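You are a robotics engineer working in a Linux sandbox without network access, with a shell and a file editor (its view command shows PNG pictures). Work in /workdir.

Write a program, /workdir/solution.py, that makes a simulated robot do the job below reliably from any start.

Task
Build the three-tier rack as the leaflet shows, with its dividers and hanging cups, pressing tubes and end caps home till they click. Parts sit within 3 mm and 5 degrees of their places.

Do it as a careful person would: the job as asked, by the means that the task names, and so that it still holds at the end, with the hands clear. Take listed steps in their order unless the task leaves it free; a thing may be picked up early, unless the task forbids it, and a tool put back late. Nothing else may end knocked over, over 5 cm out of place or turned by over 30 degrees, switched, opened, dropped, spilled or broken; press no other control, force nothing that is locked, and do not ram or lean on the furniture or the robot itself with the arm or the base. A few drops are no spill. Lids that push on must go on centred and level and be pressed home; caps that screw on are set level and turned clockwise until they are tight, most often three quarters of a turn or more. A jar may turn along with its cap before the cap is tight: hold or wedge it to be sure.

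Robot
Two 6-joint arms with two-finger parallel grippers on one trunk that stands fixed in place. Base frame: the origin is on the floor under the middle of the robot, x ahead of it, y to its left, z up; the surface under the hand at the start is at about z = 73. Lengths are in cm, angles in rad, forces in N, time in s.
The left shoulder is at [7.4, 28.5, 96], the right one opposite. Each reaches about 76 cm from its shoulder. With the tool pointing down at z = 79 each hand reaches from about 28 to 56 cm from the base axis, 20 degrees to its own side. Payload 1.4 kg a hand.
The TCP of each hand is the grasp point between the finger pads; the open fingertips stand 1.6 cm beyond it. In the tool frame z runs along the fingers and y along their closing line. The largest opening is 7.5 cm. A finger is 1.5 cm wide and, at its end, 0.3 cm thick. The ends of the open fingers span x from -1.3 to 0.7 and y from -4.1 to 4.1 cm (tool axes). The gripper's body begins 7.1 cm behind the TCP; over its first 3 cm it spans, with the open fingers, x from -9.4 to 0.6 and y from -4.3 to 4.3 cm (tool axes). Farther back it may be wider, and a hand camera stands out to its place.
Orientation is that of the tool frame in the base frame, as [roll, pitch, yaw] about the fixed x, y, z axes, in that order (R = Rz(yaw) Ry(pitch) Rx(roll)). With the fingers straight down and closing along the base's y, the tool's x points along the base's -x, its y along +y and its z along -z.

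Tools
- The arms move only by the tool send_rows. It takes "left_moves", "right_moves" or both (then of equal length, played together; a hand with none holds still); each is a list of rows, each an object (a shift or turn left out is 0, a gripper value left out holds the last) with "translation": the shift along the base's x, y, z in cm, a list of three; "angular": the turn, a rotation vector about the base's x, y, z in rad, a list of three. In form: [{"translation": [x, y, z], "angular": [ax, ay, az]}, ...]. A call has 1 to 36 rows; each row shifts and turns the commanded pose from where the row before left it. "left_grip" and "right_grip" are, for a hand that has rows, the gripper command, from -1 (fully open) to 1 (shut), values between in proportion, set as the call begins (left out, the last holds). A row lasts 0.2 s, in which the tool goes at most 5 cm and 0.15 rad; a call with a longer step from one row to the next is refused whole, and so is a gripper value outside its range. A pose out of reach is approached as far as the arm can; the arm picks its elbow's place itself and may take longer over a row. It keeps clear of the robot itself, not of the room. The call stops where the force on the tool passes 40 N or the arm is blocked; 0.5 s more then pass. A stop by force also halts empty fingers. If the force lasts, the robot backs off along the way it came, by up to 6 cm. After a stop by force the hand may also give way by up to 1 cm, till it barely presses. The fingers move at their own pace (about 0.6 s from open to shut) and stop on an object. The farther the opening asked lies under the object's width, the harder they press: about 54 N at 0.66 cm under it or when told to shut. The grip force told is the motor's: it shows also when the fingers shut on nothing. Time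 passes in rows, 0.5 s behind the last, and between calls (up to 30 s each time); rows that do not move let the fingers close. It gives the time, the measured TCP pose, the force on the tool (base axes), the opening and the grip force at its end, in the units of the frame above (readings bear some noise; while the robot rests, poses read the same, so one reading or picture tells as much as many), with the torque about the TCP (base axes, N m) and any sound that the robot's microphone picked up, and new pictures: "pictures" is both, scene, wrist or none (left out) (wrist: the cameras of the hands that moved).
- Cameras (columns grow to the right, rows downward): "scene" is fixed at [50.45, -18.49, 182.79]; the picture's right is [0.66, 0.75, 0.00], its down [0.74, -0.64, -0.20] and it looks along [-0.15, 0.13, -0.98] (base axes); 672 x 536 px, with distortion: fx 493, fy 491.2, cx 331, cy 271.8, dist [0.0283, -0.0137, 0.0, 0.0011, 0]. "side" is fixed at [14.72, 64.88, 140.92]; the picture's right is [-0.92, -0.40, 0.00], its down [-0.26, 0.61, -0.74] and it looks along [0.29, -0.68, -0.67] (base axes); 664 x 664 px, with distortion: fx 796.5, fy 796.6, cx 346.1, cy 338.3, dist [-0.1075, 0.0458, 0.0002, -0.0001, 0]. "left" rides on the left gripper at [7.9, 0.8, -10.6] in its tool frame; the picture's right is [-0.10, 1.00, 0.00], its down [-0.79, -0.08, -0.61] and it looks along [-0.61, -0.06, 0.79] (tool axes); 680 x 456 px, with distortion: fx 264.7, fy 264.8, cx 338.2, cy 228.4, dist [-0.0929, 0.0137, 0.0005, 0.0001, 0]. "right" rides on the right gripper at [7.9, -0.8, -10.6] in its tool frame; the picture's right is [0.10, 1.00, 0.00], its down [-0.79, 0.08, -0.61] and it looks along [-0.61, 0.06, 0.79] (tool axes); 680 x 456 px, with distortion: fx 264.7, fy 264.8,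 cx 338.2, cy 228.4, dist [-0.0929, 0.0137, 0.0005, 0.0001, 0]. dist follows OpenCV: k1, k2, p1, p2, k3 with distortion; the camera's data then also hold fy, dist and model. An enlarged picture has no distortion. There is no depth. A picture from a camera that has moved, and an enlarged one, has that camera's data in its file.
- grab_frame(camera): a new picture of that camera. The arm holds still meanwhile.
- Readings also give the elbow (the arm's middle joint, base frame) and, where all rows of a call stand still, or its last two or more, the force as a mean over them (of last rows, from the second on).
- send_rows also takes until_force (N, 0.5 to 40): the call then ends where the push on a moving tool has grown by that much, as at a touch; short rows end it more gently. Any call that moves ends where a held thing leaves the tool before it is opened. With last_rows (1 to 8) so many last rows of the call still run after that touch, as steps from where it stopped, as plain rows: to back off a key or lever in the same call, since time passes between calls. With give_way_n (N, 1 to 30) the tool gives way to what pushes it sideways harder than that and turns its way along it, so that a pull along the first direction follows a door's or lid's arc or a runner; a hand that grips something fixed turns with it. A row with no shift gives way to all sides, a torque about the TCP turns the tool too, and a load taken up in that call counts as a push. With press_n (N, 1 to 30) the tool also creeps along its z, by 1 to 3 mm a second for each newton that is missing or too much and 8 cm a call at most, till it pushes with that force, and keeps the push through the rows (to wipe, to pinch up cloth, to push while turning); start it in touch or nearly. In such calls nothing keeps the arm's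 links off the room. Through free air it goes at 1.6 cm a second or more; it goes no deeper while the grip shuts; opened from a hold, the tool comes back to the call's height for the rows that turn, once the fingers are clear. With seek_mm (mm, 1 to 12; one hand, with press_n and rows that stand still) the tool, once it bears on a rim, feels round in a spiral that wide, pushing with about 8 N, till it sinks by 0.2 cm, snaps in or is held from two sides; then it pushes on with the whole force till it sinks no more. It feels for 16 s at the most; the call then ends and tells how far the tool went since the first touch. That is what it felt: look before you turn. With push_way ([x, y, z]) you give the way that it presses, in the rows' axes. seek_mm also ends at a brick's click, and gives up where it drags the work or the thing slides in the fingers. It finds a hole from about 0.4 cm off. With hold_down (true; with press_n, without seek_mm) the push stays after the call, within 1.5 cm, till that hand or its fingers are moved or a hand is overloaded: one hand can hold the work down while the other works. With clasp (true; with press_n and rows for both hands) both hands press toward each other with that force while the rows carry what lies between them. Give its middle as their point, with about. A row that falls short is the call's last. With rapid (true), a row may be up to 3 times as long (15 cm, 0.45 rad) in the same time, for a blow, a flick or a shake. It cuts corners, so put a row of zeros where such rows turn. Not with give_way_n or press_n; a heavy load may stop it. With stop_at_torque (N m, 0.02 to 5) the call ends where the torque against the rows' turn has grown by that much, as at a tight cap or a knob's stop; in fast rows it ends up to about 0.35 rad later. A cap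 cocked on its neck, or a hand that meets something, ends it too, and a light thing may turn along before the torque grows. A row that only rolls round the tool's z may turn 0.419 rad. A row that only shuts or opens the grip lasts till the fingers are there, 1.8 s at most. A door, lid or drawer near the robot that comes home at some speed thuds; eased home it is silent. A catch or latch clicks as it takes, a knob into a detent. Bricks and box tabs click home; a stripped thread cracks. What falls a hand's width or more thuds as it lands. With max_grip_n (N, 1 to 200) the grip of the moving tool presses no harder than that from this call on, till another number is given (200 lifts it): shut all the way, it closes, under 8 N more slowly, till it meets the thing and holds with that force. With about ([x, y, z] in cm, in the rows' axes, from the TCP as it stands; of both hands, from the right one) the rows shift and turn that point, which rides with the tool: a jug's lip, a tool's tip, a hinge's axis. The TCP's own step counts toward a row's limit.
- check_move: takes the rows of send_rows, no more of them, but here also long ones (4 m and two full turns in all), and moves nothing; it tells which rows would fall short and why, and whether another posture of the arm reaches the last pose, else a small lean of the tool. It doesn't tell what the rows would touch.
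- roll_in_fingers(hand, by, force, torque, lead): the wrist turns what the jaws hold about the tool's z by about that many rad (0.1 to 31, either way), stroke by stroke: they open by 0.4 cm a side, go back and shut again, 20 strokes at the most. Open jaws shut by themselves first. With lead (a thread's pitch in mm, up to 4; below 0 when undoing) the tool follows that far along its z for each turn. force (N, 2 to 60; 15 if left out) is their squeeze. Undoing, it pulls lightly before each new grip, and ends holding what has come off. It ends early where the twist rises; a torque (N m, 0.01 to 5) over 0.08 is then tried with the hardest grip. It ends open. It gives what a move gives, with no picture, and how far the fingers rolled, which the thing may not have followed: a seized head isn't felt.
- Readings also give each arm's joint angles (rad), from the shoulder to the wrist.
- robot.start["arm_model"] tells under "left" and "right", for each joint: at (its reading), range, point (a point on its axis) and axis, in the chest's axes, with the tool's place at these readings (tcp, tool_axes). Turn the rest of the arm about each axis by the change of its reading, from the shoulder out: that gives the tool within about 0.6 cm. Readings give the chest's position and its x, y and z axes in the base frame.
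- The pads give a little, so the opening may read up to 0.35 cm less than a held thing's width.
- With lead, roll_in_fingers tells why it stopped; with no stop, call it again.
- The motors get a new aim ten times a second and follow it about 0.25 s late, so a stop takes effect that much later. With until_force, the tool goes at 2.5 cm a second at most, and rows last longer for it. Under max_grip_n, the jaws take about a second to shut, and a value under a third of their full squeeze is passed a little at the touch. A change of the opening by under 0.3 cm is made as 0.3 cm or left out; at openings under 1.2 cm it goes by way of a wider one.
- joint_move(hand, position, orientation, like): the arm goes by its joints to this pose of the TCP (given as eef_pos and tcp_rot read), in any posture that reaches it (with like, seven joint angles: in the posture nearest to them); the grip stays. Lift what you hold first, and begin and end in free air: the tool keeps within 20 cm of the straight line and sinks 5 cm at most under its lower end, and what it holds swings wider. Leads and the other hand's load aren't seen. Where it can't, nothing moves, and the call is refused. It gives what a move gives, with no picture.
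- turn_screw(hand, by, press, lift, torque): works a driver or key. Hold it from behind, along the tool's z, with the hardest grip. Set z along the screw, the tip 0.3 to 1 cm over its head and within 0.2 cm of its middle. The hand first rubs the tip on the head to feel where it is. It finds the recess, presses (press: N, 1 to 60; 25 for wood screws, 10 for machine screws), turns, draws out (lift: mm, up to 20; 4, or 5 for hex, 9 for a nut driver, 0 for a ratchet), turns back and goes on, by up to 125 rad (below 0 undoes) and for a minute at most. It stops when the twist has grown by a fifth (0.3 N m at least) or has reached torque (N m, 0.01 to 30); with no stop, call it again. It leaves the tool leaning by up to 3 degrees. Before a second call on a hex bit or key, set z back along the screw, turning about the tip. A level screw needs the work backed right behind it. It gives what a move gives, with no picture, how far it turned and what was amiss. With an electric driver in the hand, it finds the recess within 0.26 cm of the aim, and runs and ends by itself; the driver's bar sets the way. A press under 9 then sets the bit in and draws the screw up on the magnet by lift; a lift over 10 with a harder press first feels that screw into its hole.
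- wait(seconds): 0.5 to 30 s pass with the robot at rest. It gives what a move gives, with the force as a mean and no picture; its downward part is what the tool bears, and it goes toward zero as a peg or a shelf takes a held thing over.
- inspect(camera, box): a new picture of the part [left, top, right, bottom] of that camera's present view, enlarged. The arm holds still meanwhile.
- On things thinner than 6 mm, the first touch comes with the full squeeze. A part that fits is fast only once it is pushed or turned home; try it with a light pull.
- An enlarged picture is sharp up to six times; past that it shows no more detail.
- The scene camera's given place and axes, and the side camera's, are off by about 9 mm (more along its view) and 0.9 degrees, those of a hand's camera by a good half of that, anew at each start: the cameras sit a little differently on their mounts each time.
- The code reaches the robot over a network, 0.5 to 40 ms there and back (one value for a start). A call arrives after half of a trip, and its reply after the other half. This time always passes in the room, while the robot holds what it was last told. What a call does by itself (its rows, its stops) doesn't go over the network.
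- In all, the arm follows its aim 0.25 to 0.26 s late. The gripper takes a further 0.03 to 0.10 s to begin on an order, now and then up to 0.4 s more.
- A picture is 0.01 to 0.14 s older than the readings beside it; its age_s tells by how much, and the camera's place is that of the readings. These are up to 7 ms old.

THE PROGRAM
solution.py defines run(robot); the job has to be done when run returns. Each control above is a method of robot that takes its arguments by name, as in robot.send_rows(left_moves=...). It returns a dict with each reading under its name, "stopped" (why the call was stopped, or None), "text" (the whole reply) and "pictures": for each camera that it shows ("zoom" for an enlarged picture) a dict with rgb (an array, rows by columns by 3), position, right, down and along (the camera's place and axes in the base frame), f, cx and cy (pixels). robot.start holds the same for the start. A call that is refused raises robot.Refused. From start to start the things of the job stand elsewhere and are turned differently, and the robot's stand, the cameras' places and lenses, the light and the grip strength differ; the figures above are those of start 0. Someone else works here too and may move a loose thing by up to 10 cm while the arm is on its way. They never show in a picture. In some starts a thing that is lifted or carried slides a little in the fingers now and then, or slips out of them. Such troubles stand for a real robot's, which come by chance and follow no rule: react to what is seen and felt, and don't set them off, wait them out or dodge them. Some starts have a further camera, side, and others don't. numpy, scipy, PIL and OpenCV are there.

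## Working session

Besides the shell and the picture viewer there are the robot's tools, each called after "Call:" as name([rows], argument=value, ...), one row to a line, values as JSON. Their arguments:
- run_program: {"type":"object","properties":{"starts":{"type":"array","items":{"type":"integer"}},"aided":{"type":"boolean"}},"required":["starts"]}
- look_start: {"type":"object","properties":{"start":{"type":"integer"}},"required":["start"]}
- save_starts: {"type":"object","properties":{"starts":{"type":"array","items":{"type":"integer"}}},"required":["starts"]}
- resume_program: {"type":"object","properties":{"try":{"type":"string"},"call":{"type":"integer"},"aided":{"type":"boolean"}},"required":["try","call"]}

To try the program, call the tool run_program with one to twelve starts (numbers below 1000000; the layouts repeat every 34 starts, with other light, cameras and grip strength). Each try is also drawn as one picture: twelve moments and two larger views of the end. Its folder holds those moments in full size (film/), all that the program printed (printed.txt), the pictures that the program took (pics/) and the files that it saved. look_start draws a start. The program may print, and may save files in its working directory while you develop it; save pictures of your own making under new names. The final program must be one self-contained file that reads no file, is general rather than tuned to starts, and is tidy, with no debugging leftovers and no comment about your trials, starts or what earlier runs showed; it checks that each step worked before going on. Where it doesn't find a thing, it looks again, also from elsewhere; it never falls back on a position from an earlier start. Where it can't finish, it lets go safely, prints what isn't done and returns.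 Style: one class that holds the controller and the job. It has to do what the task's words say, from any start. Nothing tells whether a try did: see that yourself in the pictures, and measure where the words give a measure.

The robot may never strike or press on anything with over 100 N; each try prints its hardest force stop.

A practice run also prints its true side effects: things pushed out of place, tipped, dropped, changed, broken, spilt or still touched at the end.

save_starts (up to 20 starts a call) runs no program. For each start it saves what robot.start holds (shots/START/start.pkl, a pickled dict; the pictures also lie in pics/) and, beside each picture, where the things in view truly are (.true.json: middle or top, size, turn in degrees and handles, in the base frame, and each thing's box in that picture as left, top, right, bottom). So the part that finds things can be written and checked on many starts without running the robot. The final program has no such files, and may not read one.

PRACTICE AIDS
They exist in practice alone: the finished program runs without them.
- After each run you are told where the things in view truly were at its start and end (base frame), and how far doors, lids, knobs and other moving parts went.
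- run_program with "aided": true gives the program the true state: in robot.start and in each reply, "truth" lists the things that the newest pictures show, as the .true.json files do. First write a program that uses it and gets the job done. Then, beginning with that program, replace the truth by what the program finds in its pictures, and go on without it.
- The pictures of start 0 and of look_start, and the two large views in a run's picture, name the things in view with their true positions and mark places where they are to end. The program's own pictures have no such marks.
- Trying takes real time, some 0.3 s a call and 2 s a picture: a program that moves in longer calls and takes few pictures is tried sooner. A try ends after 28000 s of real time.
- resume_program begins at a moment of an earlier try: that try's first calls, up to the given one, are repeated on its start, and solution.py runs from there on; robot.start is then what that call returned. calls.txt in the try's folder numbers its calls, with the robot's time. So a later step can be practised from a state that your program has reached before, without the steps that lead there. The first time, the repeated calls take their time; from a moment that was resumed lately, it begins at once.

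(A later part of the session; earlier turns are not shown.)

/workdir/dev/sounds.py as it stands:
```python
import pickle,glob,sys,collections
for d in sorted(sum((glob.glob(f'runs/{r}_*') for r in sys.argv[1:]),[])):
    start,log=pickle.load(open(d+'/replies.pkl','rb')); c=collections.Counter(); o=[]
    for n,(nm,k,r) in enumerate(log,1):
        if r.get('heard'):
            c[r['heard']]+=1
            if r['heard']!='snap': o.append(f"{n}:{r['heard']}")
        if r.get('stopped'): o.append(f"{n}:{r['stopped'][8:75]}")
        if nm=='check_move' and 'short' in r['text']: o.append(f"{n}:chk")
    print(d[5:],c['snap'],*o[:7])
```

Call:
run_program(starts=[224,225,226,227,228,229,230,231,232,233,234,235])

```text
start 224: the program ran to its end; ended at 1092 s after 831 calls; force stops 0; side effects: none; picture: runs/034_start224/film.png
truly, at the start (base frame, cm): cream rack tray middle [45.0, 10.6, 75.4], turned -162.0 degrees; green rack tray middle [23.7, 35.5, 75.4], turned -83.0 degrees; pink rack tray middle [26.4, -28.2, 75.4], turned -74.0 degrees; yellow tray divider middle [40.5, 39.9, 76.2], turned -90.0 degrees; yellow tray divider middle [40.5, 35.3, 76.2], turned -90.0 degrees; yellow tray divider middle [40.5, 30.7, 76.2], turned -90.0 degrees; yellow tray divider middle [40.5, 26.1, 76.2], turned -90.0 degrees; purple hanging cup middle [26.0, 12.8, 76.0], turned 116.0 degrees; purple hanging cup middle [23.0, 5.0, 76.0], turned 99.0 degrees; long white tube middle [51.0, 39.9, 80.2], turned -90.0 degrees; long white tube middle [51.0, 35.3, 80.2], turned -90.0 degrees; long white tube middle [51.0, 30.7, 80.2], turned -90.0 degrees; long white tube middle [51.0, 26.1, 80.2], turned -90.0 degrees; short blue tube middle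 [51.0, -18.1, 79.0], turned -90.0 degrees; short blue tube middle [51.0, -22.7, 79.0], turned -90.0 degrees; short blue tube middle [51.0, -27.3, 79.0], turned -90.0 degrees
truly, at the end (base frame, cm): cream rack tray middle [33.5, -0.8, 75.4], turned -90.0 degrees; green rack tray middle [33.4, -0.8, 89.0], turned 90.0 degrees; pink rack tray middle [33.4, -0.8, 100.1], turned 90.0 degrees; yellow tray divider middle [33.5, -0.8, 100.7], turned -89.0 degrees; yellow tray divider middle [33.4, -0.7, 89.6], turned -90.0 degrees; yellow tray divider middle [33.5, -3.5, 76.0], turned -90.0 degrees; yellow tray divider middle [33.4, 1.9, 76.0], turned -90.0 degrees; purple hanging cup middle [26.5, 3.2, 99.7], turned -90.0 degrees; purple hanging cup middle [26.6, -4.8, 99.7], turned -90.0 degrees; long white tube middle [29.4, 8.2, 82.1], turned -180.0 degrees; long white tube middle [37.4, 8.2, 82.1], turned 105.0 degrees; long white tube middle [29.5, -9.7, 82.1], turned 106.0 degrees; long white tube middle [37.5, -9.7, 82.1], turned -59.0 degrees; short blue tube middle [37.4, 8.2, 94.4], turned -30.0 degrees; short blue tube middle [29.4, 8.1, 94.4], turned -150.0 degrees; short blue tube middle [37.5, -9.7, 94.4], turned -15.0 degrees

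start 225: the program ran to its end; ended at 1069 s after 776 calls; force stops 0; side effects: none; picture: runs/034_start225/film.png
truly, at the start (base frame, cm): cream rack tray middle [46.4, 7.8, 75.4], turned 178.0 degrees; green rack tray middle [24.3, 41.0, 75.4], turned -87.0 degrees; pink rack tray middle [30.0, -35.9, 75.4], turned -96.0 degrees; yellow tray divider middle [40.5, 39.9, 76.2], turned -90.0 degrees; yellow tray divider middle [40.5, 35.3, 76.2], turned -90.0 degrees; yellow tray divider middle [40.5, 30.7, 76.2], turned -90.0 degrees; yellow tray divider middle [40.5, 26.1, 76.2], turned -90.0 degrees; purple hanging cup middle [50.6, 19.9, 76.0], turned -16.0 degrees; purple hanging cup middle [22.5, 2.8, 76.0], turned 72.0 degrees; long white tube middle [51.0, 39.9, 80.2], turned -90.0 degrees; long white tube middle [51.0, 35.3, 80.2], turned -90.0 degrees; long white tube middle [51.0, 30.7, 80.2], turned -90.0 degrees; long white tube middle [51.0, 26.1, 80.2], turned -90.0 degrees; short blue tube middle [51.0, -18.1, 79.0], turned -90.0 degrees; short blue tube middle [51.0, -22.7, 79.0], turned -90.0 degrees; short blue tube middle [51.0, -27.3, 79.0], turned -90.0 degrees
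truly, at the end (base frame, cm): cream rack tray middle [33.8, -0.5, 75.4], turned -91.0 degrees; green rack tray middle [33.8, -0.5, 89.0], turned 89.0 degrees; pink rack tray middle [33.8, -0.5, 100.1], turned 89.0 degrees; yellow tray divider middle [33.9, -0.5, 100.7], turned -91.0 degrees; yellow tray divider middle [33.8, -0.5, 89.6], turned -91.0 degrees; yellow tray divider middle [33.8, -3.3, 76.0], turned -91.0 degrees; yellow tray divider middle [33.9, 2.2, 76.0], turned -91.0 degrees; purple hanging cup middle [27.0, 3.7, 99.7], turned -91.0 degrees; purple hanging cup middle [26.9, -4.2, 99.7], turned -91.0 degrees; long white tube middle [30.0, 8.5, 82.1], turned 179.0 degrees; long white tube middle [38.0, 8.3, 82.1], turned 103.0 degrees; long white tube middle [29.7, -9.4, 82.1], turned 104.0 degrees; long white tube middle [37.7, -9.6, 82.1], turned -76.0 degrees; short blue tube middle [38.0, 8.4, 94.4], turned -1.0 degrees; short blue tube middle [30.0, 8.5, 94.4], turned -136.0 degrees; short blue tube middle [37.6, -9.5, 94.4], turned -16.0 degrees

start 226: the program ran to its end; ended at 1042 s after 752 calls; force stops 0; side effects: none; picture: runs/034_start226/film.png
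truly, at the start (base frame, cm): cream rack tray middle [43.2, 1.6, 75.4], turned -57.0 degrees; green rack tray middle [26.5, 28.0, 75.4], turned -90.0 degrees; pink rack tray middle [30.3, -38.5, 75.4], turned -83.0 degrees; yellow tray divider middle [40.5, 34.9, 76.2], turned -90.0 degrees; yellow tray divider middle [40.5, 30.3, 76.2], turned -90.0 degrees; yellow tray divider middle [40.5, 25.7, 76.2], turned -90.0 degrees; yellow tray divider middle [40.5, 21.1, 76.2], turned -90.0 degrees; purple hanging cup middle [24.3, 11.5, 76.0], turned -114.0 degrees; purple hanging cup middle [23.8, -1.9, 76.0], turned -19.0 degrees; long white tube middle [51.0, 34.9, 80.2], turned -90.0 degrees; long white tube middle [51.0, 30.3, 80.2], turned -90.0 degrees; long white tube middle [51.0, 25.7, 80.2], turned -90.0 degrees; long white tube middle [51.0, 21.1, 80.2], turned -90.0 degrees; short blue tube middle [51.0, -23.1, 79.0], turned -90.0 degrees; short blue tube middle [51.0, -27.7, 79.0], turned -90.0 degrees; short blue tube middle [51.0, -32.3, 79.0], turned -90.0 degrees
truly, at the end (base frame, cm): cream rack tray middle [35.4, -0.5, 75.4], turned -89.0 degrees; green rack tray middle [35.4, -0.4, 89.0], turned 91.0 degrees; pink rack tray middle [35.4, -0.4, 100.1], turned -89.0 degrees; yellow tray divider middle [35.4, -0.5, 100.7], turned -89.0 degrees; yellow tray divider middle [35.4, -0.5, 89.6], turned -89.0 degrees; yellow tray divider middle [35.4, 2.2, 76.0], turned -89.0 degrees; yellow tray divider middle [35.4, -3.2, 76.0], turned -89.0 degrees; purple hanging cup middle [28.6, -4.7, 99.7], turned -89.0 degrees; purple hanging cup middle [28.4, 3.4, 99.7], turned -89.0 degrees; long white tube middle [31.3, 8.4, 82.1], turned 136.0 degrees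; long white tube middle [39.3, 8.5, 82.1], turned 91.0 degrees; long white tube middle [31.6, -9.5, 82.1], turned -119.0 degrees; long white tube middle [39.6, -9.4, 82.1], turned -44.0 degrees; short blue tube middle [39.2, 8.6, 94.4], turned 16.0 degrees; short blue tube middle [31.2, 8.4, 94.4], turned 31.0 degrees; short blue tube middle [39.6, -9.3, 94.4], turned -14.0 degrees

start 227: the program ran to its end; ended at 955 s after 1046 calls; force stops 1, the hardest at 40 N; side effects: none; picture: runs/034_start227/film.png
truly, at the start (base frame, cm): cream rack tray middle [45.9, 4.0, 75.4], turned 179.0 degrees; green rack tray middle [25.9, 31.1, 75.4], turned 75.0 degrees; pink rack tray middle [28.3, -32.8, 75.4], turned -75.0 degrees; yellow tray divider middle [40.5, 39.9, 76.2], turned -90.0 degrees; yellow tray divider middle [40.5, 35.3, 76.2], turned -90.0 degrees; yellow tray divider middle [40.5, 30.7, 76.2], turned -90.0 degrees; yellow tray divider middle [40.5, 26.1, 76.2], turned -90.0 degrees; purple hanging cup middle [27.4, 3.8, 76.0], turned -14.0 degrees; purple hanging cup middle [39.1, -7.7, 76.0], turned 45.0 degrees; long white tube middle [51.0, 39.9, 80.2], turned -90.0 degrees; long white tube middle [51.0, 35.3, 80.2], turned -90.0 degrees; long white tube middle [51.0, 30.7, 80.2], turned -90.0 degrees; long white tube middle [51.0, 26.1, 80.2], turned -90.0 degrees; short blue tube middle [51.0, -18.1, 79.0], turned -90.0 degrees; short blue tube middle [51.0, -22.7, 79.0], turned -90.0 degrees; short blue tube middle [51.0, -27.3, 79.0], turned -90.0 degrees
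truly, at the end (base frame, cm): cream rack tray middle [33.4, -0.7, 75.4], turned 91.0 degrees; green rack tray middle [25.9, 31.1, 75.4], turned 75.0 degrees; pink rack tray middle [28.3, -32.8, 75.4], turned -75.0 degrees; yellow tray divider middle [40.5, 39.9, 76.2], turned -90.0 degrees; yellow tray divider middle [40.5, 35.3, 76.2], turned -90.0 degrees; yellow tray divider middle [33.4, -3.4, 76.0], turned -89.0 degrees; yellow tray divider middle [33.4, 2.0, 76.0], turned -89.0 degrees; purple hanging cup middle [35.1, 16.8, 76.0], turned -92.0 degrees; purple hanging cup middle [49.1, 19.3, 76.0], turned -12.0 degrees; long white tube middle [51.0, 39.9, 80.2], turned -90.0 degrees; long white tube middle [51.0, 35.3, 80.2], turned -91.0 degrees; long white tube middle [51.0, 30.7, 80.2], turned -89.0 degrees; long white tube middle [51.0, 26.1, 80.2], turned -90.0 degrees; short blue tube middle [45.4, -8.3, 74.4], turned -89.0 degrees; short blue tube middle [50.9, -22.7, 79.0], turned -90.0 degrees; short blue tube middle [51.0, -27.3, 79.0], turned -90.0 degrees
Stopped, as the white tube does not go in. Not in place: green tray, pink tray, cup, cup, divider, divider, blue tube, blue tube, blue tube, blue tube, white tube, white tube, white tube, white tube, cap, cap, cap, cap.

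start 228: the program ran to its end; ended at 1196 s after 912 calls; force stops 0; side effects: none; picture: runs/034_start228/film.png
truly, at the start (base frame, cm): cream rack tray middle [44.7, 21.3, 75.4], turned -176.0 degrees; green rack tray middle [31.1, 44.2, 75.4], turned 105.0 degrees; pink rack tray middle [31.5, -20.0, 75.4], turned -90.0 degrees; yellow tray divider middle [45.5, 44.9, 76.2], turned -90.0 degrees; yellow tray divider middle [45.5, 40.3, 76.2], turned -90.0 degrees; yellow tray divider middle [45.5, 35.7, 76.2], turned -90.0 degrees; yellow tray divider middle [45.5, 31.1, 76.2], turned -90.0 degrees; purple hanging cup middle [25.0, 19.7, 76.0], turned -75.0 degrees; purple hanging cup middle [29.1, 7.2, 76.0], turned 82.0 degrees; long white tube middle [56.0, 44.9, 80.2], turned -90.0 degrees; long white tube middle [56.0, 40.3, 80.2], turned -90.0 degrees; long white tube middle [56.0, 35.7, 80.2], turned -90.0 degrees; long white tube middle [56.0, 31.1, 80.2], turned -90.0 degrees; short blue tube middle [56.0, -13.1, 79.0], turned -90.0 degrees; short blue tube middle [56.0, -17.7, 79.0], turned -90.0 degrees; short blue tube middle [56.0, -22.3, 79.0], turned -90.0 degrees
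truly, at the end (base frame, cm): cream rack tray middle [34.3, 3.9, 75.4], turned 89.0 degrees; green rack tray middle [34.3, 3.9, 89.0], turned -91.0 degrees; pink rack tray middle [34.3, 4.0, 100.1], turned -91.0 degrees; yellow tray divider middle [34.3, 3.9, 100.7], turned -91.0 degrees; yellow tray divider middle [34.3, 3.9, 89.6], turned -91.0 degrees; yellow tray divider middle [34.3, 6.6, 76.0], turned -91.0 degrees; yellow tray divider middle [34.2, 1.2, 76.0], turned -91.0 degrees; purple hanging cup middle [27.5, 8.2, 99.7], turned -91.0 degrees; purple hanging cup middle [27.3, 0.2, 99.7], turned -91.0 degrees; long white tube middle [30.5, 12.9, 82.1], turned 134.0 degrees; long white tube middle [38.5, 12.8, 82.1], turned 88.0 degrees; long white tube middle [30.1, -5.0, 82.1], turned 104.0 degrees; long white tube middle [38.1, -5.1, 82.1], turned 103.0 degrees; short blue tube middle [38.5, 12.8, 94.4], turned -47.0 degrees; short blue tube middle [30.5, 13.0, 94.4], turned 13.0 degrees; short blue tube middle [38.1, -5.1, 94.4], turned -16.0 degrees

start 229: the program ran to its end; ended at 1045 s after 784 calls; force stops 0; side effects: none; picture: runs/034_start229/film.png
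truly, at the start (base frame, cm): cream rack tray middle [42.0, -8.9, 75.4], turned 84.0 degrees; green rack tray middle [31.3, 22.7, 75.4], turned -89.0 degrees; pink rack tray middle [31.0, -43.7, 75.4], turned -62.0 degrees; yellow tray divider middle [45.2, 29.7, 76.2], turned -89.0 degrees; yellow tray divider middle [45.3, 25.1, 76.2], turned -89.0 degrees; yellow tray divider middle [45.3, 20.5, 76.2], turned -89.0 degrees; yellow tray divider middle [45.4, 15.9, 76.2], turned -89.0 degrees; purple hanging cup middle [29.7, 8.1, 76.0], turned 102.0 degrees; purple hanging cup middle [26.5, -7.1, 76.0], turned 44.0 degrees; long white tube middle [55.7, 29.8, 80.2], turned -89.0 degrees; long white tube middle [55.8, 25.2, 80.2], turned -89.0 degrees; long white tube middle [55.8, 20.6, 80.2], turned -89.0 degrees; long white tube middle [55.9, 16.0, 80.2], turned -89.0 degrees; short blue tube middle [56.4, -28.1, 79.0], turned -89.0 degrees; short blue tube middle [56.4, -32.7, 79.0], turned -89.0 degrees; short blue tube middle [56.5, -37.3, 79.0], turned -89.0 degrees
truly, at the end (base frame, cm): cream rack tray middle [34.2, -1.7, 75.4], turned 90.0 degrees; green rack tray middle [34.2, -1.7, 89.0], turned -90.0 degrees; pink rack tray middle [34.2, -1.7, 100.1], turned -90.0 degrees; yellow tray divider middle [34.2, -1.7, 100.7], turned -90.0 degrees; yellow tray divider middle [34.2, -1.6, 89.6], turned -90.0 degrees; yellow tray divider middle [34.3, 1.0, 76.0], turned -90.0 degrees; yellow tray divider middle [34.2, -4.4, 76.0], turned -90.0 degrees; purple hanging cup middle [27.3, 2.2, 99.7], turned -90.0 degrees; purple hanging cup middle [27.3, -5.8, 99.7], turned -90.0 degrees; long white tube middle [30.2, 7.3, 82.1], turned 150.0 degrees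; long white tube middle [38.2, 7.3, 82.1], turned 105.0 degrees; long white tube middle [30.2, -10.6, 82.1], turned 120.0 degrees; long white tube middle [38.2, -10.6, 82.1], turned 120.0 degrees; short blue tube middle [38.2, 7.3, 94.4], turned 15.0 degrees; short blue tube middle [30.2, 7.3, 94.4], turned -2.0 degrees; short blue tube middle [38.2, -10.6, 94.4], turned -14.0 degrees

start 230: the program ran to its end; ended at 1143 s after 842 calls; force stops 0; side effects: none; picture: runs/034_start230/film.png
truly, at the start (base frame, cm): cream rack tray middle [49.0, -4.0, 75.4], turned -91.0 degrees; green rack tray middle [24.5, 30.3, 75.4], turned -106.0 degrees; pink rack tray middle [26.5, -30.0, 75.4], turned -90.0 degrees; yellow tray divider middle [40.5, 34.9, 76.2], turned -90.0 degrees; yellow tray divider middle [40.5, 30.3, 76.2], turned -90.0 degrees; yellow tray divider middle [40.5, 25.7, 76.2], turned -90.0 degrees; yellow tray divider middle [40.5, 21.1, 76.2], turned -90.0 degrees; purple hanging cup middle [22.6, 2.3, 76.0], turned 144.0 degrees; purple hanging cup middle [26.4, -7.3, 76.0], turned 121.0 degrees; long white tube middle [51.0, 34.9, 80.2], turned -90.0 degrees; long white tube middle [51.0, 30.3, 80.2], turned -90.0 degrees; long white tube middle [51.0, 25.7, 80.2], turned -90.0 degrees; long white tube middle [51.0, 21.1, 80.2], turned -90.0 degrees; short blue tube middle [51.0, -23.1, 79.0], turned -90.0 degrees; short blue tube middle [51.0, -27.7, 79.0], turned -90.0 degrees; short blue tube middle [51.0, -32.3, 79.0], turned -90.0 degrees
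truly, at the end (base frame, cm): cream rack tray middle [33.6, -0.2, 75.4], turned -89.0 degrees; green rack tray middle [33.6, -0.3, 89.0], turned 91.0 degrees; pink rack tray middle [33.6, -0.3, 100.1], turned 91.0 degrees; yellow tray divider middle [33.7, -0.3, 100.7], turned -89.0 degrees; yellow tray divider middle [33.7, -0.3, 89.6], turned -89.0 degrees; yellow tray divider middle [33.7, -3.0, 76.0], turned -89.0 degrees; yellow tray divider middle [33.6, 2.5, 76.0], turned -89.0 degrees; purple hanging cup middle [26.7, 3.5, 99.7], turned -89.0 degrees; purple hanging cup middle [26.8, -4.3, 99.7], turned -89.0 degrees; long white tube middle [29.4, 8.6, 82.1], turned -179.0 degrees; long white tube middle [37.4, 8.8, 82.1], turned 107.0 degrees; long white tube middle [29.8, -9.3, 82.1], turned 123.0 degrees; long white tube middle [37.8, -9.1, 82.1], turned 122.0 degrees; short blue tube middle [37.4, 8.8, 94.4], turned 31.0 degrees; short blue tube middle [29.4, 8.6, 94.4], turned 16.0 degrees; short blue tube middle [37.8, -9.1, 94.4], turned -13.0 degrees

start 231: the program ran to its end; ended at 1094 s after 855 calls; force stops 0; side effects: none; picture: runs/034_start231/film.png
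truly, at the start (base frame, cm): cream rack tray middle [50.9, -14.8, 75.4], turned -39.0 degrees; green rack tray middle [35.7, 19.4, 75.4], turned -108.0 degrees; pink rack tray middle [36.9, -45.4, 75.4], turned 86.0 degrees; yellow tray divider middle [52.0, 26.0, 76.2], turned -91.0 degrees; yellow tray divider middle [52.0, 21.4, 76.2], turned -91.0 degrees; yellow tray divider middle [51.9, 16.8, 76.2], turned -91.0 degrees; yellow tray divider middle [51.9, 12.2, 76.2], turned -91.0 degrees; purple hanging cup middle [30.7, -0.1, 76.0], turned -153.0 degrees; purple hanging cup middle [31.7, -16.3, 76.0], turned -101.0 degrees; long white tube middle [62.5, 25.9, 80.2], turned -91.0 degrees; long white tube middle [62.5, 21.3, 80.2], turned -91.0 degrees; long white tube middle [62.4, 16.7, 80.2], turned -91.0 degrees; long white tube middle [62.4, 12.1, 80.2], turned -91.0 degrees; short blue tube middle [61.9, -32.1, 79.0], turned -91.0 degrees; short blue tube middle [61.9, -36.7, 79.0], turned -91.0 degrees; short blue tube middle [61.8, -41.3, 79.0], turned -91.0 degrees
truly, at the end (base frame, cm): cream rack tray middle [39.2, -4.2, 75.4], turned -89.0 degrees; green rack tray middle [39.2, -4.2, 89.0], turned -89.0 degrees; pink rack tray middle [39.2, -4.2, 100.1], turned 91.0 degrees; yellow tray divider middle [39.3, -4.2, 100.7], turned -89.0 degrees; yellow tray divider middle [39.2, -4.2, 89.6], turned -89.0 degrees; yellow tray divider middle [39.2, -1.5, 76.0], turned -89.0 degrees; yellow tray divider middle [39.3, -6.9, 76.0], turned -89.0 degrees; purple hanging cup middle [32.4, -8.2, 99.7], turned -89.0 degrees; purple hanging cup middle [32.3, -0.3, 99.7], turned -89.0 degrees; long white tube middle [35.0, 4.7, 82.1], turned 166.0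 degrees; long white tube middle [43.0, 4.8, 82.1], turned 151.0 degrees; long white tube middle [35.4, -13.2, 82.1], turned 151.0 degrees; long white tube middle [43.4, -13.1, 82.1], turned 166.0 degrees; short blue tube middle [43.1, 4.8, 94.4], turned -29.0 degrees; short blue tube middle [35.1, 4.7, 94.4], turned -29.0 degrees; short blue tube middle [43.4, -13.1, 94.4], turned -74.0 degrees

start 232: the program ran to its end; ended at 1082 s after 840 calls; force stops 0; side effects: none; picture: runs/034_start232/film.png
truly, at the start (base frame, cm): cream rack tray middle [45.8, 15.5, 75.4], turned 13.0 degrees; green rack tray middle [26.1, 38.6, 75.4], turned -89.0 degrees; pink rack tray middle [27.4, -26.6, 75.4], turned 90.0 degrees; yellow tray divider middle [40.1, 45.6, 76.2], turned -89.0 degrees; yellow tray divider middle [40.1, 41.0, 76.2], turned -89.0 degrees; yellow tray divider middle [40.1, 36.4, 76.2], turned -89.0 degrees; yellow tray divider middle [40.2, 31.8, 76.2], turned -89.0 degrees; purple hanging cup middle [19.6, 17.8, 76.0], turned 86.0 degrees; purple hanging cup middle [26.3, -2.0, 76.0], turned -92.0 degrees; long white tube middle [50.6, 45.7, 80.2], turned -89.0 degrees; long white tube middle [50.6, 41.1, 80.2], turned -89.0 degrees; long white tube middle [50.6, 36.5, 80.2], turned -89.0 degrees; long white tube middle [50.7, 31.9, 80.2], turned -89.0 degrees; short blue tube middle [51.1, -12.3, 79.0], turned -89.0 degrees; short blue tube middle [51.1, -16.9, 79.0], turned -89.0 degrees; short blue tube middle [51.2, -21.5, 79.0], turned -89.0 degrees
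truly, at the end (base frame, cm): cream rack tray middle [32.2, 3.7, 75.4], turned 91.0 degrees; green rack tray middle [32.2, 3.7, 89.0], turned -89.0 degrees; pink rack tray middle [32.2, 3.6, 100.1], turned 91.0 degrees; yellow tray divider middle [32.2, 3.7, 100.7], turned -89.0 degrees; yellow tray divider middle [32.2, 3.7, 89.6], turned -89.0 degrees; yellow tray divider middle [32.2, 0.9, 76.0], turned -89.0 degrees; yellow tray divider middle [32.1, 6.3, 76.0], turned -89.0 degrees; purple hanging cup middle [25.3, -0.3, 99.7], turned -89.0 degrees; purple hanging cup middle [25.2, 7.7, 99.7], turned -89.0 degrees; long white tube middle [28.1, 12.6, 82.1], turned -180.0 degrees; long white tube middle [36.1, 12.7, 82.1], turned 105.0 degrees; long white tube middle [28.3, -5.3, 82.1], turned 106.0 degrees; long white tube middle [36.3, -5.2, 82.1], turned 106.0 degrees; short blue tube middle [36.1, 12.7, 94.4], turned -90.0 degrees; short blue tube middle [28.1, 12.6, 94.4], turned 31.0 degrees; short blue tube middle [36.3, -5.2, 94.4], turned -29.0 degrees

start 233: the program ran to its end; ended at 1094 s after 794 calls; force stops 0; side effects: none; picture: runs/034_start233/film.png
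truly, at the start (base frame, cm): cream rack tray middle [42.3, -21.6, 75.4], turned 177.0 degrees; green rack tray middle [26.5, 18.0, 75.4], turned -90.0 degrees; pink rack tray middle [29.7, -47.3, 75.4], turned 90.0 degrees; yellow tray divider middle [40.5, 24.9, 76.2], turned -90.0 degrees; yellow tray divider middle [40.5, 20.3, 76.2], turned -90.0 degrees; yellow tray divider middle [40.5, 15.7, 76.2], turned -90.0 degrees; yellow tray divider middle [40.5, 11.1, 76.2], turned -90.0 degrees; purple hanging cup middle [20.4, -16.2, 76.0], turned -11.0 degrees; purple hanging cup middle [23.5, -25.6, 76.0], turned -17.0 degrees; long white tube middle [51.0, 24.9, 80.2], turned -90.0 degrees; long white tube middle [51.0, 20.3, 80.2], turned -90.0 degrees; long white tube middle [51.0, 15.7, 80.2], turned -90.0 degrees; long white tube middle [51.0, 11.1, 80.2], turned -90.0 degrees; short blue tube middle [51.0, -33.1, 79.0], turned -90.0 degrees; short blue tube middle [51.0, -37.7, 79.0], turned -90.0 degrees; short blue tube middle [51.0, -42.3, 79.0], turned -90.0 degrees
truly, at the end (base frame, cm): cream rack tray middle [33.9, -6.1, 75.4], turned 90.0 degrees; green rack tray middle [33.8, -6.1, 89.0], turned -90.0 degrees; pink rack tray middle [33.8, -6.1, 100.1], turned 90.0 degrees; yellow tray divider middle [33.9, -6.1, 100.7], turned -91.0 degrees; yellow tray divider middle [33.8, -6.0, 89.6], turned -90.0 degrees; yellow tray divider middle [33.8, -3.4, 76.0], turned -90.0 degrees; yellow tray divider middle [33.8, -8.8, 76.0], turned -90.0 degrees; purple hanging cup middle [26.9, -10.1, 99.7], turned -90.0 degrees; purple hanging cup middle [27.0, -2.2, 99.7], turned -90.0 degrees; long white tube middle [29.9, 2.9, 82.1], turned 150.0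 degrees; long white tube middle [37.9, 2.9, 82.1], turned -121.0 degrees; long white tube middle [29.8, -15.0, 82.1], turned -75.0 degrees; long white tube middle [37.8, -15.0, 82.1], turned 165.0 degrees; short blue tube middle [37.9, 2.8, 94.4], turned 15.0 degrees; short blue tube middle [29.9, 2.9, 94.4], turned 15.0 degrees; short blue tube middle [37.8, -15.1, 94.4], turned 30.0 degrees

start 234: the program ran to its end; ended at 949 s after 745 calls; force stops 0; side effects: none; picture: runs/034_start234/film.png
truly, at the start (base frame, cm): cream rack tray middle [45.5, -7.4, 75.4], turned -17.0 degrees; green rack tray middle [27.1, 23.9, 75.4], turned 94.0 degrees; pink rack tray middle [28.3, -39.1, 75.4], turned 104.0 degrees; yellow tray divider middle [41.5, 28.9, 76.2], turned -90.0 degrees; yellow tray divider middle [41.5, 24.3, 76.2], turned -90.0 degrees; yellow tray divider middle [41.5, 19.7, 76.2], turned -90.0 degrees; yellow tray divider middle [41.5, 15.1, 76.2], turned -90.0 degrees; purple hanging cup middle [23.2, 4.3, 76.0], turned -2.0 degrees; purple hanging cup middle [27.3, -6.4, 76.0], turned 8.0 degrees; long white tube middle [52.0, 28.9, 80.2], turned -90.0 degrees; long white tube middle [52.0, 24.3, 80.2], turned -90.0 degrees; long white tube middle [52.0, 19.7, 80.2], turned -90.0 degrees; long white tube middle [52.0, 15.1, 80.2], turned -90.0 degrees; short blue tube middle [52.0, -29.1, 79.0], turned -90.0 degrees; short blue tube middle [52.0, -33.7, 79.0], turned -90.0 degrees; short blue tube middle [52.0, -38.3, 79.0], turned -90.0 degrees
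truly, at the end (base frame, cm): cream rack tray middle [34.6, -0.6, 75.4], turned 89.0 degrees; green rack tray middle [34.6, -0.6, 89.0], turned 89.0 degrees; pink rack tray middle [34.6, -0.7, 100.1], turned 89.0 degrees; yellow tray divider middle [34.5, -0.6, 100.7], turned -91.0 degrees; yellow tray divider middle [34.6, -0.6, 89.6], turned -91.0 degrees; yellow tray divider middle [34.6, -3.3, 76.0], turned -91.0 degrees; yellow tray divider middle [34.7, 2.0, 76.0], turned -91.0 degrees; purple hanging cup middle [33.7, -21.8, 76.0], turned -83.0 degrees; purple hanging cup middle [46.3, -20.4, 76.0], turned -127.0 degrees; long white tube middle [30.8, 8.4, 82.1], turned 179.0 degrees; long white tube middle [38.8, 8.3, 82.1], turned -106.0 degrees; long white tube middle [30.5, -9.5, 82.1], turned -105.0 degrees; long white tube middle [38.5, -9.6, 82.1], turned 134.0 degrees; short blue tube middle [38.7, 8.3, 94.4], turned -1.0 degrees; short blue tube middle [30.7, 8.4, 94.4], turned 30.0 degrees; short blue tube middle [38.5, -9.6, 94.4], turned -17.0 degrees
Stopped, as the fingers do not get to the cap. Not in place: cup, cup, cap.

start 235: the program ran to its end; ended at 1096 s after 822 calls; force stops 0; side effects: none; picture: runs/034_start235/film.png
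truly, at the start (base frame, cm): cream rack tray middle [41.4, -8.3, 75.4], turned 46.0 degrees; green rack tray middle [26.5, 23.0, 75.4], turned -90.0 degrees; pink rack tray middle [26.5, -35.0, 75.4], turned -90.0 degrees; yellow tray divider middle [40.5, 29.9, 76.2], turned -90.0 degrees; yellow tray divider middle [40.5, 25.3, 76.2], turned -90.0 degrees; yellow tray divider middle [40.5, 20.7, 76.2], turned -90.0 degrees; yellow tray divider middle [40.5, 16.1, 76.2], turned -90.0 degrees; purple hanging cup middle [53.0, 7.0, 76.0], turned -158.0 degrees; purple hanging cup middle [23.8, -16.9, 76.0], turned -96.0 degrees; long white tube middle [51.0, 29.9, 80.2], turned -90.0 degrees; long white tube middle [51.0, 25.3, 80.2], turned -90.0 degrees; long white tube middle [51.0, 20.7, 80.2], turned -90.0 degrees; long white tube middle [51.0, 16.1, 80.2], turned -90.0 degrees; short blue tube middle [51.0, -28.1, 79.0], turned -90.0 degrees; short blue tube middle [51.0, -32.7, 79.0], turned -90.0 degrees; short blue tube middle [51.0, -37.3, 79.0], turned -90.0 degrees
truly, at the end (base frame, cm): cream rack tray middle [33.2, -1.7, 75.4], turned 90.0 degrees; green rack tray middle [33.2, -1.7, 89.0], turned -90.0 degrees; pink rack tray middle [33.2, -1.7, 100.1], turned 91.0 degrees; yellow tray divider middle [33.2, -1.7, 100.7], turned -89.0 degrees; yellow tray divider middle [33.2, -1.7, 89.6], turned -90.0 degrees; yellow tray divider middle [33.2, -4.4, 76.0], turned -90.0 degrees; yellow tray divider middle [33.2, 1.0, 76.0], turned -90.0 degrees; purple hanging cup middle [26.4, -5.8, 99.7], turned -89.0 degrees; purple hanging cup middle [26.3, 2.1, 99.7], turned -89.0 degrees; long white tube middle [29.1, 7.2, 82.1], turned 180.0 degrees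; long white tube middle [37.1, 7.3, 82.1], turned -119.0 degrees; long white tube middle [29.3, -10.7, 82.1], turned -104.0 degrees; long white tube middle [37.3, -10.6, 82.1], turned 135.0 degrees; short blue tube middle [37.1, 7.3, 94.4], turned 31.0 degrees; short blue tube middle [29.1, 7.2, 94.4], turned 15.0 degrees; short blue tube middle [37.3, -10.6, 94.4], turned -13.0 degrees
```

```bash
cd /workdir; python3 dev/sounds.py 034; for s in 227 234; do echo == $s; grep -n -E "TROUBLE|PICK|GONE|AGAIN|SURVEY|REGRIP" runs/034_start$s/log.txt | cut -c1-200 | head -70; done
```

```text
034_start224 12
034_start225 12
034_start226 12
034_start227 0 498:in row 3 (right hand): the force on the tool passed its limit at 40 1038:in row 25 (right hand): the force on the tool changed by as much as
034_start228 12
034_start229 12
034_start230 12 532:in row 5 (right hand): the held thing left the tool; the commanded 
034_start231 12 741:in row 4 (right hand): the arm was blocked; the commanded pose is n
034_start232 12
034_start233 12
034_start234 11
034_start235 12
== 227
538: 166   110 SURVEY missing ['white tube']
539: 166   110 TROUBLE RuntimeError('no white tube is to be found')
905: 278   178 TROUBLE RuntimeError('no white tube is to be found')
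915: 289   194 PICK cup left [39.883 -8.24  77.312] z [ 0.24  -0.247 -0.939] strain 0.0 cost 0.128 w 5.0 to [48.977 18.178 73.53  -0.     0.    -0.224]
936: 310   221 TROUBLE RuntimeError('the cup is not where it was put')
966: 319   230 PICK cup left [26.973  2.113 77.847] z [-0.17   0.039 -0.985] strain 0.0 cost 0.875 w 0.25 to [35.427 16.916 73.545 -0.    -0.    -1.609]
987: 340   256 PICK cream tray left [46.064  9.148 76.556] z [ 0.34  -0.007 -0.94 ] strain 0.0 cost 0.32 w 0.25 to [34.    -0.781 73.545 -0.     0.    -1.571]
1007: 360   279 PICK divider left [41.364 26.011 77.443] z [ 0.173 -0.001 -0.985] strain 0.0 cost 0.513 w 0.4 to [34.118  1.985 73.947  0.001 -0.    -1.57 ]
1051: 391   317 PICK divider left [41.358 30.631 77.44 ] z [ 0.172 -0.002 -0.985] strain 0.0 cost 0.513 w 0.4 to [34.011 -3.366 73.94   0.002 -0.002 -1.577]
1086: 422   360 PICK white tube right [ 51.202 -18.615  83.631] z [ 0.092  0.329 -0.94 ] strain 0.0 cost 0.313 w 1.6 to [37.935 -9.698 77.15   0.001 -0.002 -0.789]
1090: 426   365 TROUBLE RuntimeError('the white tube is not where it was')
1097: 436   379 PICK white tube right [ 51.147 -18.501  83.637] z [ 0.341 -0.004 -0.94 ] strain 0.0 cost 0.316 w 1.6 to [37.948 -9.695 77.155  0.001 -0.002 -0.789]
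1138: 468   423 REGRIP white tube
1153: 482   439 AGAIN white tube [0. 0.]
1181: 500   456 REGRIP white tube
1210: 514   472 AGAIN white tube [0. 0.]
1257: 534   492 REGRIP white tube
1268: 539   498 TROUBLE RuntimeError('the fingers missed the white tube')
1270: 540   498 PICK white tube right [37.773 -9.793 85.579] z [ 0.152 -0.088 -0.985] strain 0.0 cost 0.117 w 1.6 to [37.833 -9.818 77.134  0.001 -0.002 -0.53 ]
1346: 576   532 REGRIP white tube
1375: 590   548 AGAIN white tube [0. 0.]
1430: 613   569 REGRIP white tube
1459: 627   585 AGAIN white tube [0. 0.]
1503: 644   599 AGAIN white tube [0. 0.]
1557: 666   620 REGRIP white tube
1586: 680   636 AGAIN white tube [0. 0.]
1630: 697   650 AGAIN white tube [0. 0.]
1633: 698   651 TROUBLE RuntimeError('the white tube does not go in')
1636: 700   651 PICK white tube right [38.256 -8.936 89.304] z [ 0.251 -0.111 -0.961] strain 0.0 cost 0.028 w 0.96 to [37.935 -9.807 77.144  0.001 -0.001 -0.788]
1678: 719   666 AGAIN white tube [0. 0.]
1718: 735   679 AGAIN white tube [0. 0.]
1760: 751   691 AGAIN white tube [0. 0.]
1795: 764   701 AGAIN white tube [0. 0.]
1837: 780   714 AGAIN white tube [0. 0.]
1840: 781   715 TROUBLE RuntimeError('the white tube does not go in')
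1842: 782   715 PICK white tube right [38.431 -8.759 89.373] z [ 0.208 -0.173 -0.963] strain 0.0 cost 0.022 w 0.96 to [37.97  -9.767 77.14   0.    -0.    -0.526]
1887: 805   749 AGAIN white tube [0. 0.]
1925: 819   760 AGAIN white tube [0. 0.]
1967: 836   774 AGAIN white tube [0. 0.]
2007: 851   786 AGAIN white tube [0. 0.]
2045: 865   797 AGAIN white tube [0. 0.]
2048: 866   798 TROUBLE RuntimeError('the white tube does not go in')
2050: 867   798 PICK white tube right [38.646 -8.764 89.492] z [ 0.24  -0.11  -0.965] strain 0.0 cost 0.017 w 0.96 to [37.971 -9.734 77.153 -0.     0.    -0.527]
2092: 885   812 AGAIN white tube [0. 0.]
2130: 899   823 AGAIN white tube [0. 0.]
2178: 918   839 AGAIN white tube [0. 0.]
2216: 932   850 AGAIN white tube [0. 0.]
2260: 949   863 AGAIN white tube [0. 0.]
2263: 950   865 TROUBLE RuntimeError('the white tube does not go in')
2265: 951   865 PICK white tube right [38.58  -8.632 89.456] z [ 0.235 -0.122 -0.964] strain 0.0 cost 0.013 w 0.96 to [37.983 -9.74  77.164 -0.     0.001 -0.528]
2312: 970   878 AGAIN white tube [0. 0.]
2350: 984   889 AGAIN white tube [0. 0.]
2390: 999   901 AGAIN white tube [0. 0.]
2432:1015   913 AGAIN white tube [0. 0.]
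2487:1036   929 AGAIN white tube [0. 0.]
2490:1037   931 TROUBLE RuntimeError('the white tube does not go in')
== 234
132:  51    53 SURVEY missing []
133:  51    53 PICK cup right [24.678  3.669 78.328] z [ 0.005  0.171 -0.985] strain 0.0 cost 1.128 w 0.25 to [ 32.741 -21.908  73.44    0.      0.     -1.466]
155:  73    81 PICK cup right [26.293 -6.994 77.157] z [-0.051  0.332 -0.942] strain 0.0 cost 0.128 w 5.0 to [ 45.258 -20.066  73.372  -0.      0.     -2.228]
175:  94   108 PICK cream tray left [36.862 -4.874 76.385] z [-0.053 -0.164 -0.985] strain 0.0 cost 0.247 w 0.25 to [34.    -1.707 73.44  -0.    -0.    -1.571]
200: 120   144 PICK divider left [40.382 15.36  77.221] z [ 0.173  0.001 -0.985] strain 0.0 cost 0.513 w 0.4 to [34.117  0.972 73.836 -0.001  0.    -1.571]
234: 149   178 PICK divider left [40.338 19.99  77.216] z [ 0.172  0.003 -0.985] strain 0.0 cost 0.513 w 0.4 to [34.07  -4.304 73.832 -0.001  0.001 -1.569]
273: 185   226 PICK white tube left [50.738 15.37  83.413] z [ 0.353  0.354 -0.866] strain 0.0 cost 0.28 w 1.6 to [ 38.05  -10.545  77.059  -0.002   0.001  -1.566]
310: 217   275 PICK white tube left [50.792 20.193 83.403] z [ 0.089 -0.327 -0.941] strain 0.0 cost 0.195 w 1.6 to [ 30.088 -10.609  77.057  -0.003  -0.     -1.563]
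357: 247   316 PICK white tube left [50.716 24.919 83.477] z [ 0.087 -0.329 -0.94 ] strain 0.0 cost 0.195 w 1.6 to [37.904  7.821 77.068 -0.005  0.002 -1.563]
408: 274   343 AGAIN white tube [0. 0.]
444: 292   360 PICK white tube left [50.64  29.429 83.447] z [ 0.17   0.001 -0.985] strain 0.0 cost 0.128 w 1.6 to [30.03   8.28  77.07  -0.006  0.003 -1.586]
496: 323   406 PICK green tray left [31.153 22.1   76.321] z [ 0.035 -0.496 -0.867] strain 0.0 cost 0.698 w 0.25 to [33.811 -0.473 87.086 -0.007  0.003 -1.578]
571: 353   441 PICK divider left [39.976 24.763 77.248] z [ 0.336  0.004 -0.942] strain 0.0 cost 0.575 w 0.4 to [33.762 -0.447 87.474 -0.008  0.003 -1.579]
598: 374   464 AGAIN divider [0.14  0.114]
627: 393   483 PICK blue tube right [ 50.795 -28.603  80.891] z [ 0.169 -0.62  -0.766] strain 0.0 cost 0.295 w 1.6 to [37.855  8.48  90.62  -0.002  0.008  0.251]
665: 427   538 PICK blue tube right [ 50.886 -33.256  80.894] z [ 0.128 -0.483 -0.866] strain 0.0 cost 0.184 w 1.6 to [29.925  8.508 90.668  0.001  0.01   0.775]
710: 458   586 PICK blue tube right [ 50.898 -37.897  80.884] z [ 0.127 -0.482 -0.867] strain 0.0 cost 0.184 w 1.6 to [37.729 -9.507 90.631 -0.003  0.01  -0.011]
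737: 473   607 TROUBLE RuntimeError('the blue tube does not show in the fingers')
741: 476   607 PICK blue tube right [37.42  -9.616 99.973] z [ 0.494 -0.02  -0.869] strain 0.0 cost 0.047 w 1.48 to [37.513 -9.49  90.636 -0.002  0.012 -0.011]
777: 494   626 PICK blue tube right [ 50.896 -42.785  80.929] z [ 0.334  0.009 -0.942] strain 0.0 cost 0.163 w 1.6 to [29.559 -9.365 90.73   0.003  0.012  0.776]
825: 521   661 PICK pink tray right [ 28.999 -46.598  76.283] z [ 0.617  0.159 -0.771] strain 0.0 cost 0.368 w 0.25 to [33.775 -0.403 98.16  -0.012  0.009 -1.574]
913: 556   709 PICK divider left [39.867 29.326 77.185] z [ 0.635  0.005 -0.773] strain 0.0 cost 1.079 w 0.4 to [33.898 -0.445 98.562 -0.012  0.009 -1.578]
957: 591   758 PICK cap right [ 40.014 -34.123  76.913] z [ 0.379  0.666 -0.643] strain 0.0 cost 1.679 w 2.1 to [ 37.986   8.543 101.662  -0.002   0.012   0.254]
1004: 625   807 PICK cap right [ 39.956 -37.625  77.014] z [ 0.454 -0.453 -0.767] strain 0.0 cost 1.428 w 2.1 to [ 30.028   8.553 101.753   0.001   0.013   0.513]
1042: 650   840 PICK cap right [ 40.432 -42.033  77.026] z [-0.001 -0.645 -0.764] strain 0.0 cost 1.209 w 2.1 to [ 37.811  -9.473 101.682  -0.001   0.014  -0.011]
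1084: 680   879 PICK cap right [ 44.218 -27.699  75.494] z [-0.001  0.001 -1.   ] strain 0.0 cost 2.325 w 3.0 to [ 23.343 -34.852  74.345  -1.268   1.112  -1.112]
1092: 687   889 TROUBLE RuntimeError('the fingers do not get to the cap')
1099: 690   891 PICK cap right [ 44.24  -27.749  75.488] z [-0.004  0.004 -1.   ] strain 0.0 cost 2.599 w 3.0 to [ 25.183 -41.523  74.35   -1.478   0.628  -0.628]
1109: 696   897 TROUBLE RuntimeError('the fingers do not get to the cap')
1116: 699   899 PICK cap right [ 44.231 -27.718  75.494] z [-0.006  0.006 -1.   ] strain 0.0 cost 2.482 w 3.0 to [ 30.777 -38.506  74.352  -1.55    0.302  -0.302]
1126: 705   904 TROUBLE RuntimeError('the fingers do not get to the cap')
1133: 708   907 PICK cap right [ 44.243 -27.727  75.502] z [-0.008  0.008 -1.   ] strain 0.0 cost 2.83 w 3.0 to [ 28.689 -39.916  74.353  -1.04    1.441  -1.441]
1143: 714   912 TROUBLE RuntimeError('the fingers do not get to the cap')
1150: 717   915 PICK cap right [ 44.269 -27.698  75.507] z [-0.009  0.01  -1.   ] strain 0.0 cost 3.07 w 3.0 to [ 33.583 -47.286  74.354  -1.559   0.223  -0.223]
1160: 723   920 TROUBLE RuntimeError('the fingers do not get to the cap')
1167: 726   922 PICK cap right [ 44.232 -27.698  75.51 ] z [-0.01   0.011 -1.   ] strain 0.0 cost 2.464 w 3.0 to [ 27.714 -33.386  74.354  -1.527   0.434  -0.434]
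1177: 732   928 TROUBLE RuntimeError('the fingers do not get to the cap')
1184: 735   930 PICK cap right [ 44.23  -27.668  75.517] z [-0.011  0.012 -1.   ] strain 0.0 cost 3.024 w 3.0 to [ 26.237 -38.019  74.354  -1.349   0.96   -0.96 ]
1194: 741   936 TROUBLE RuntimeError('the fingers do not get to the cap')
```

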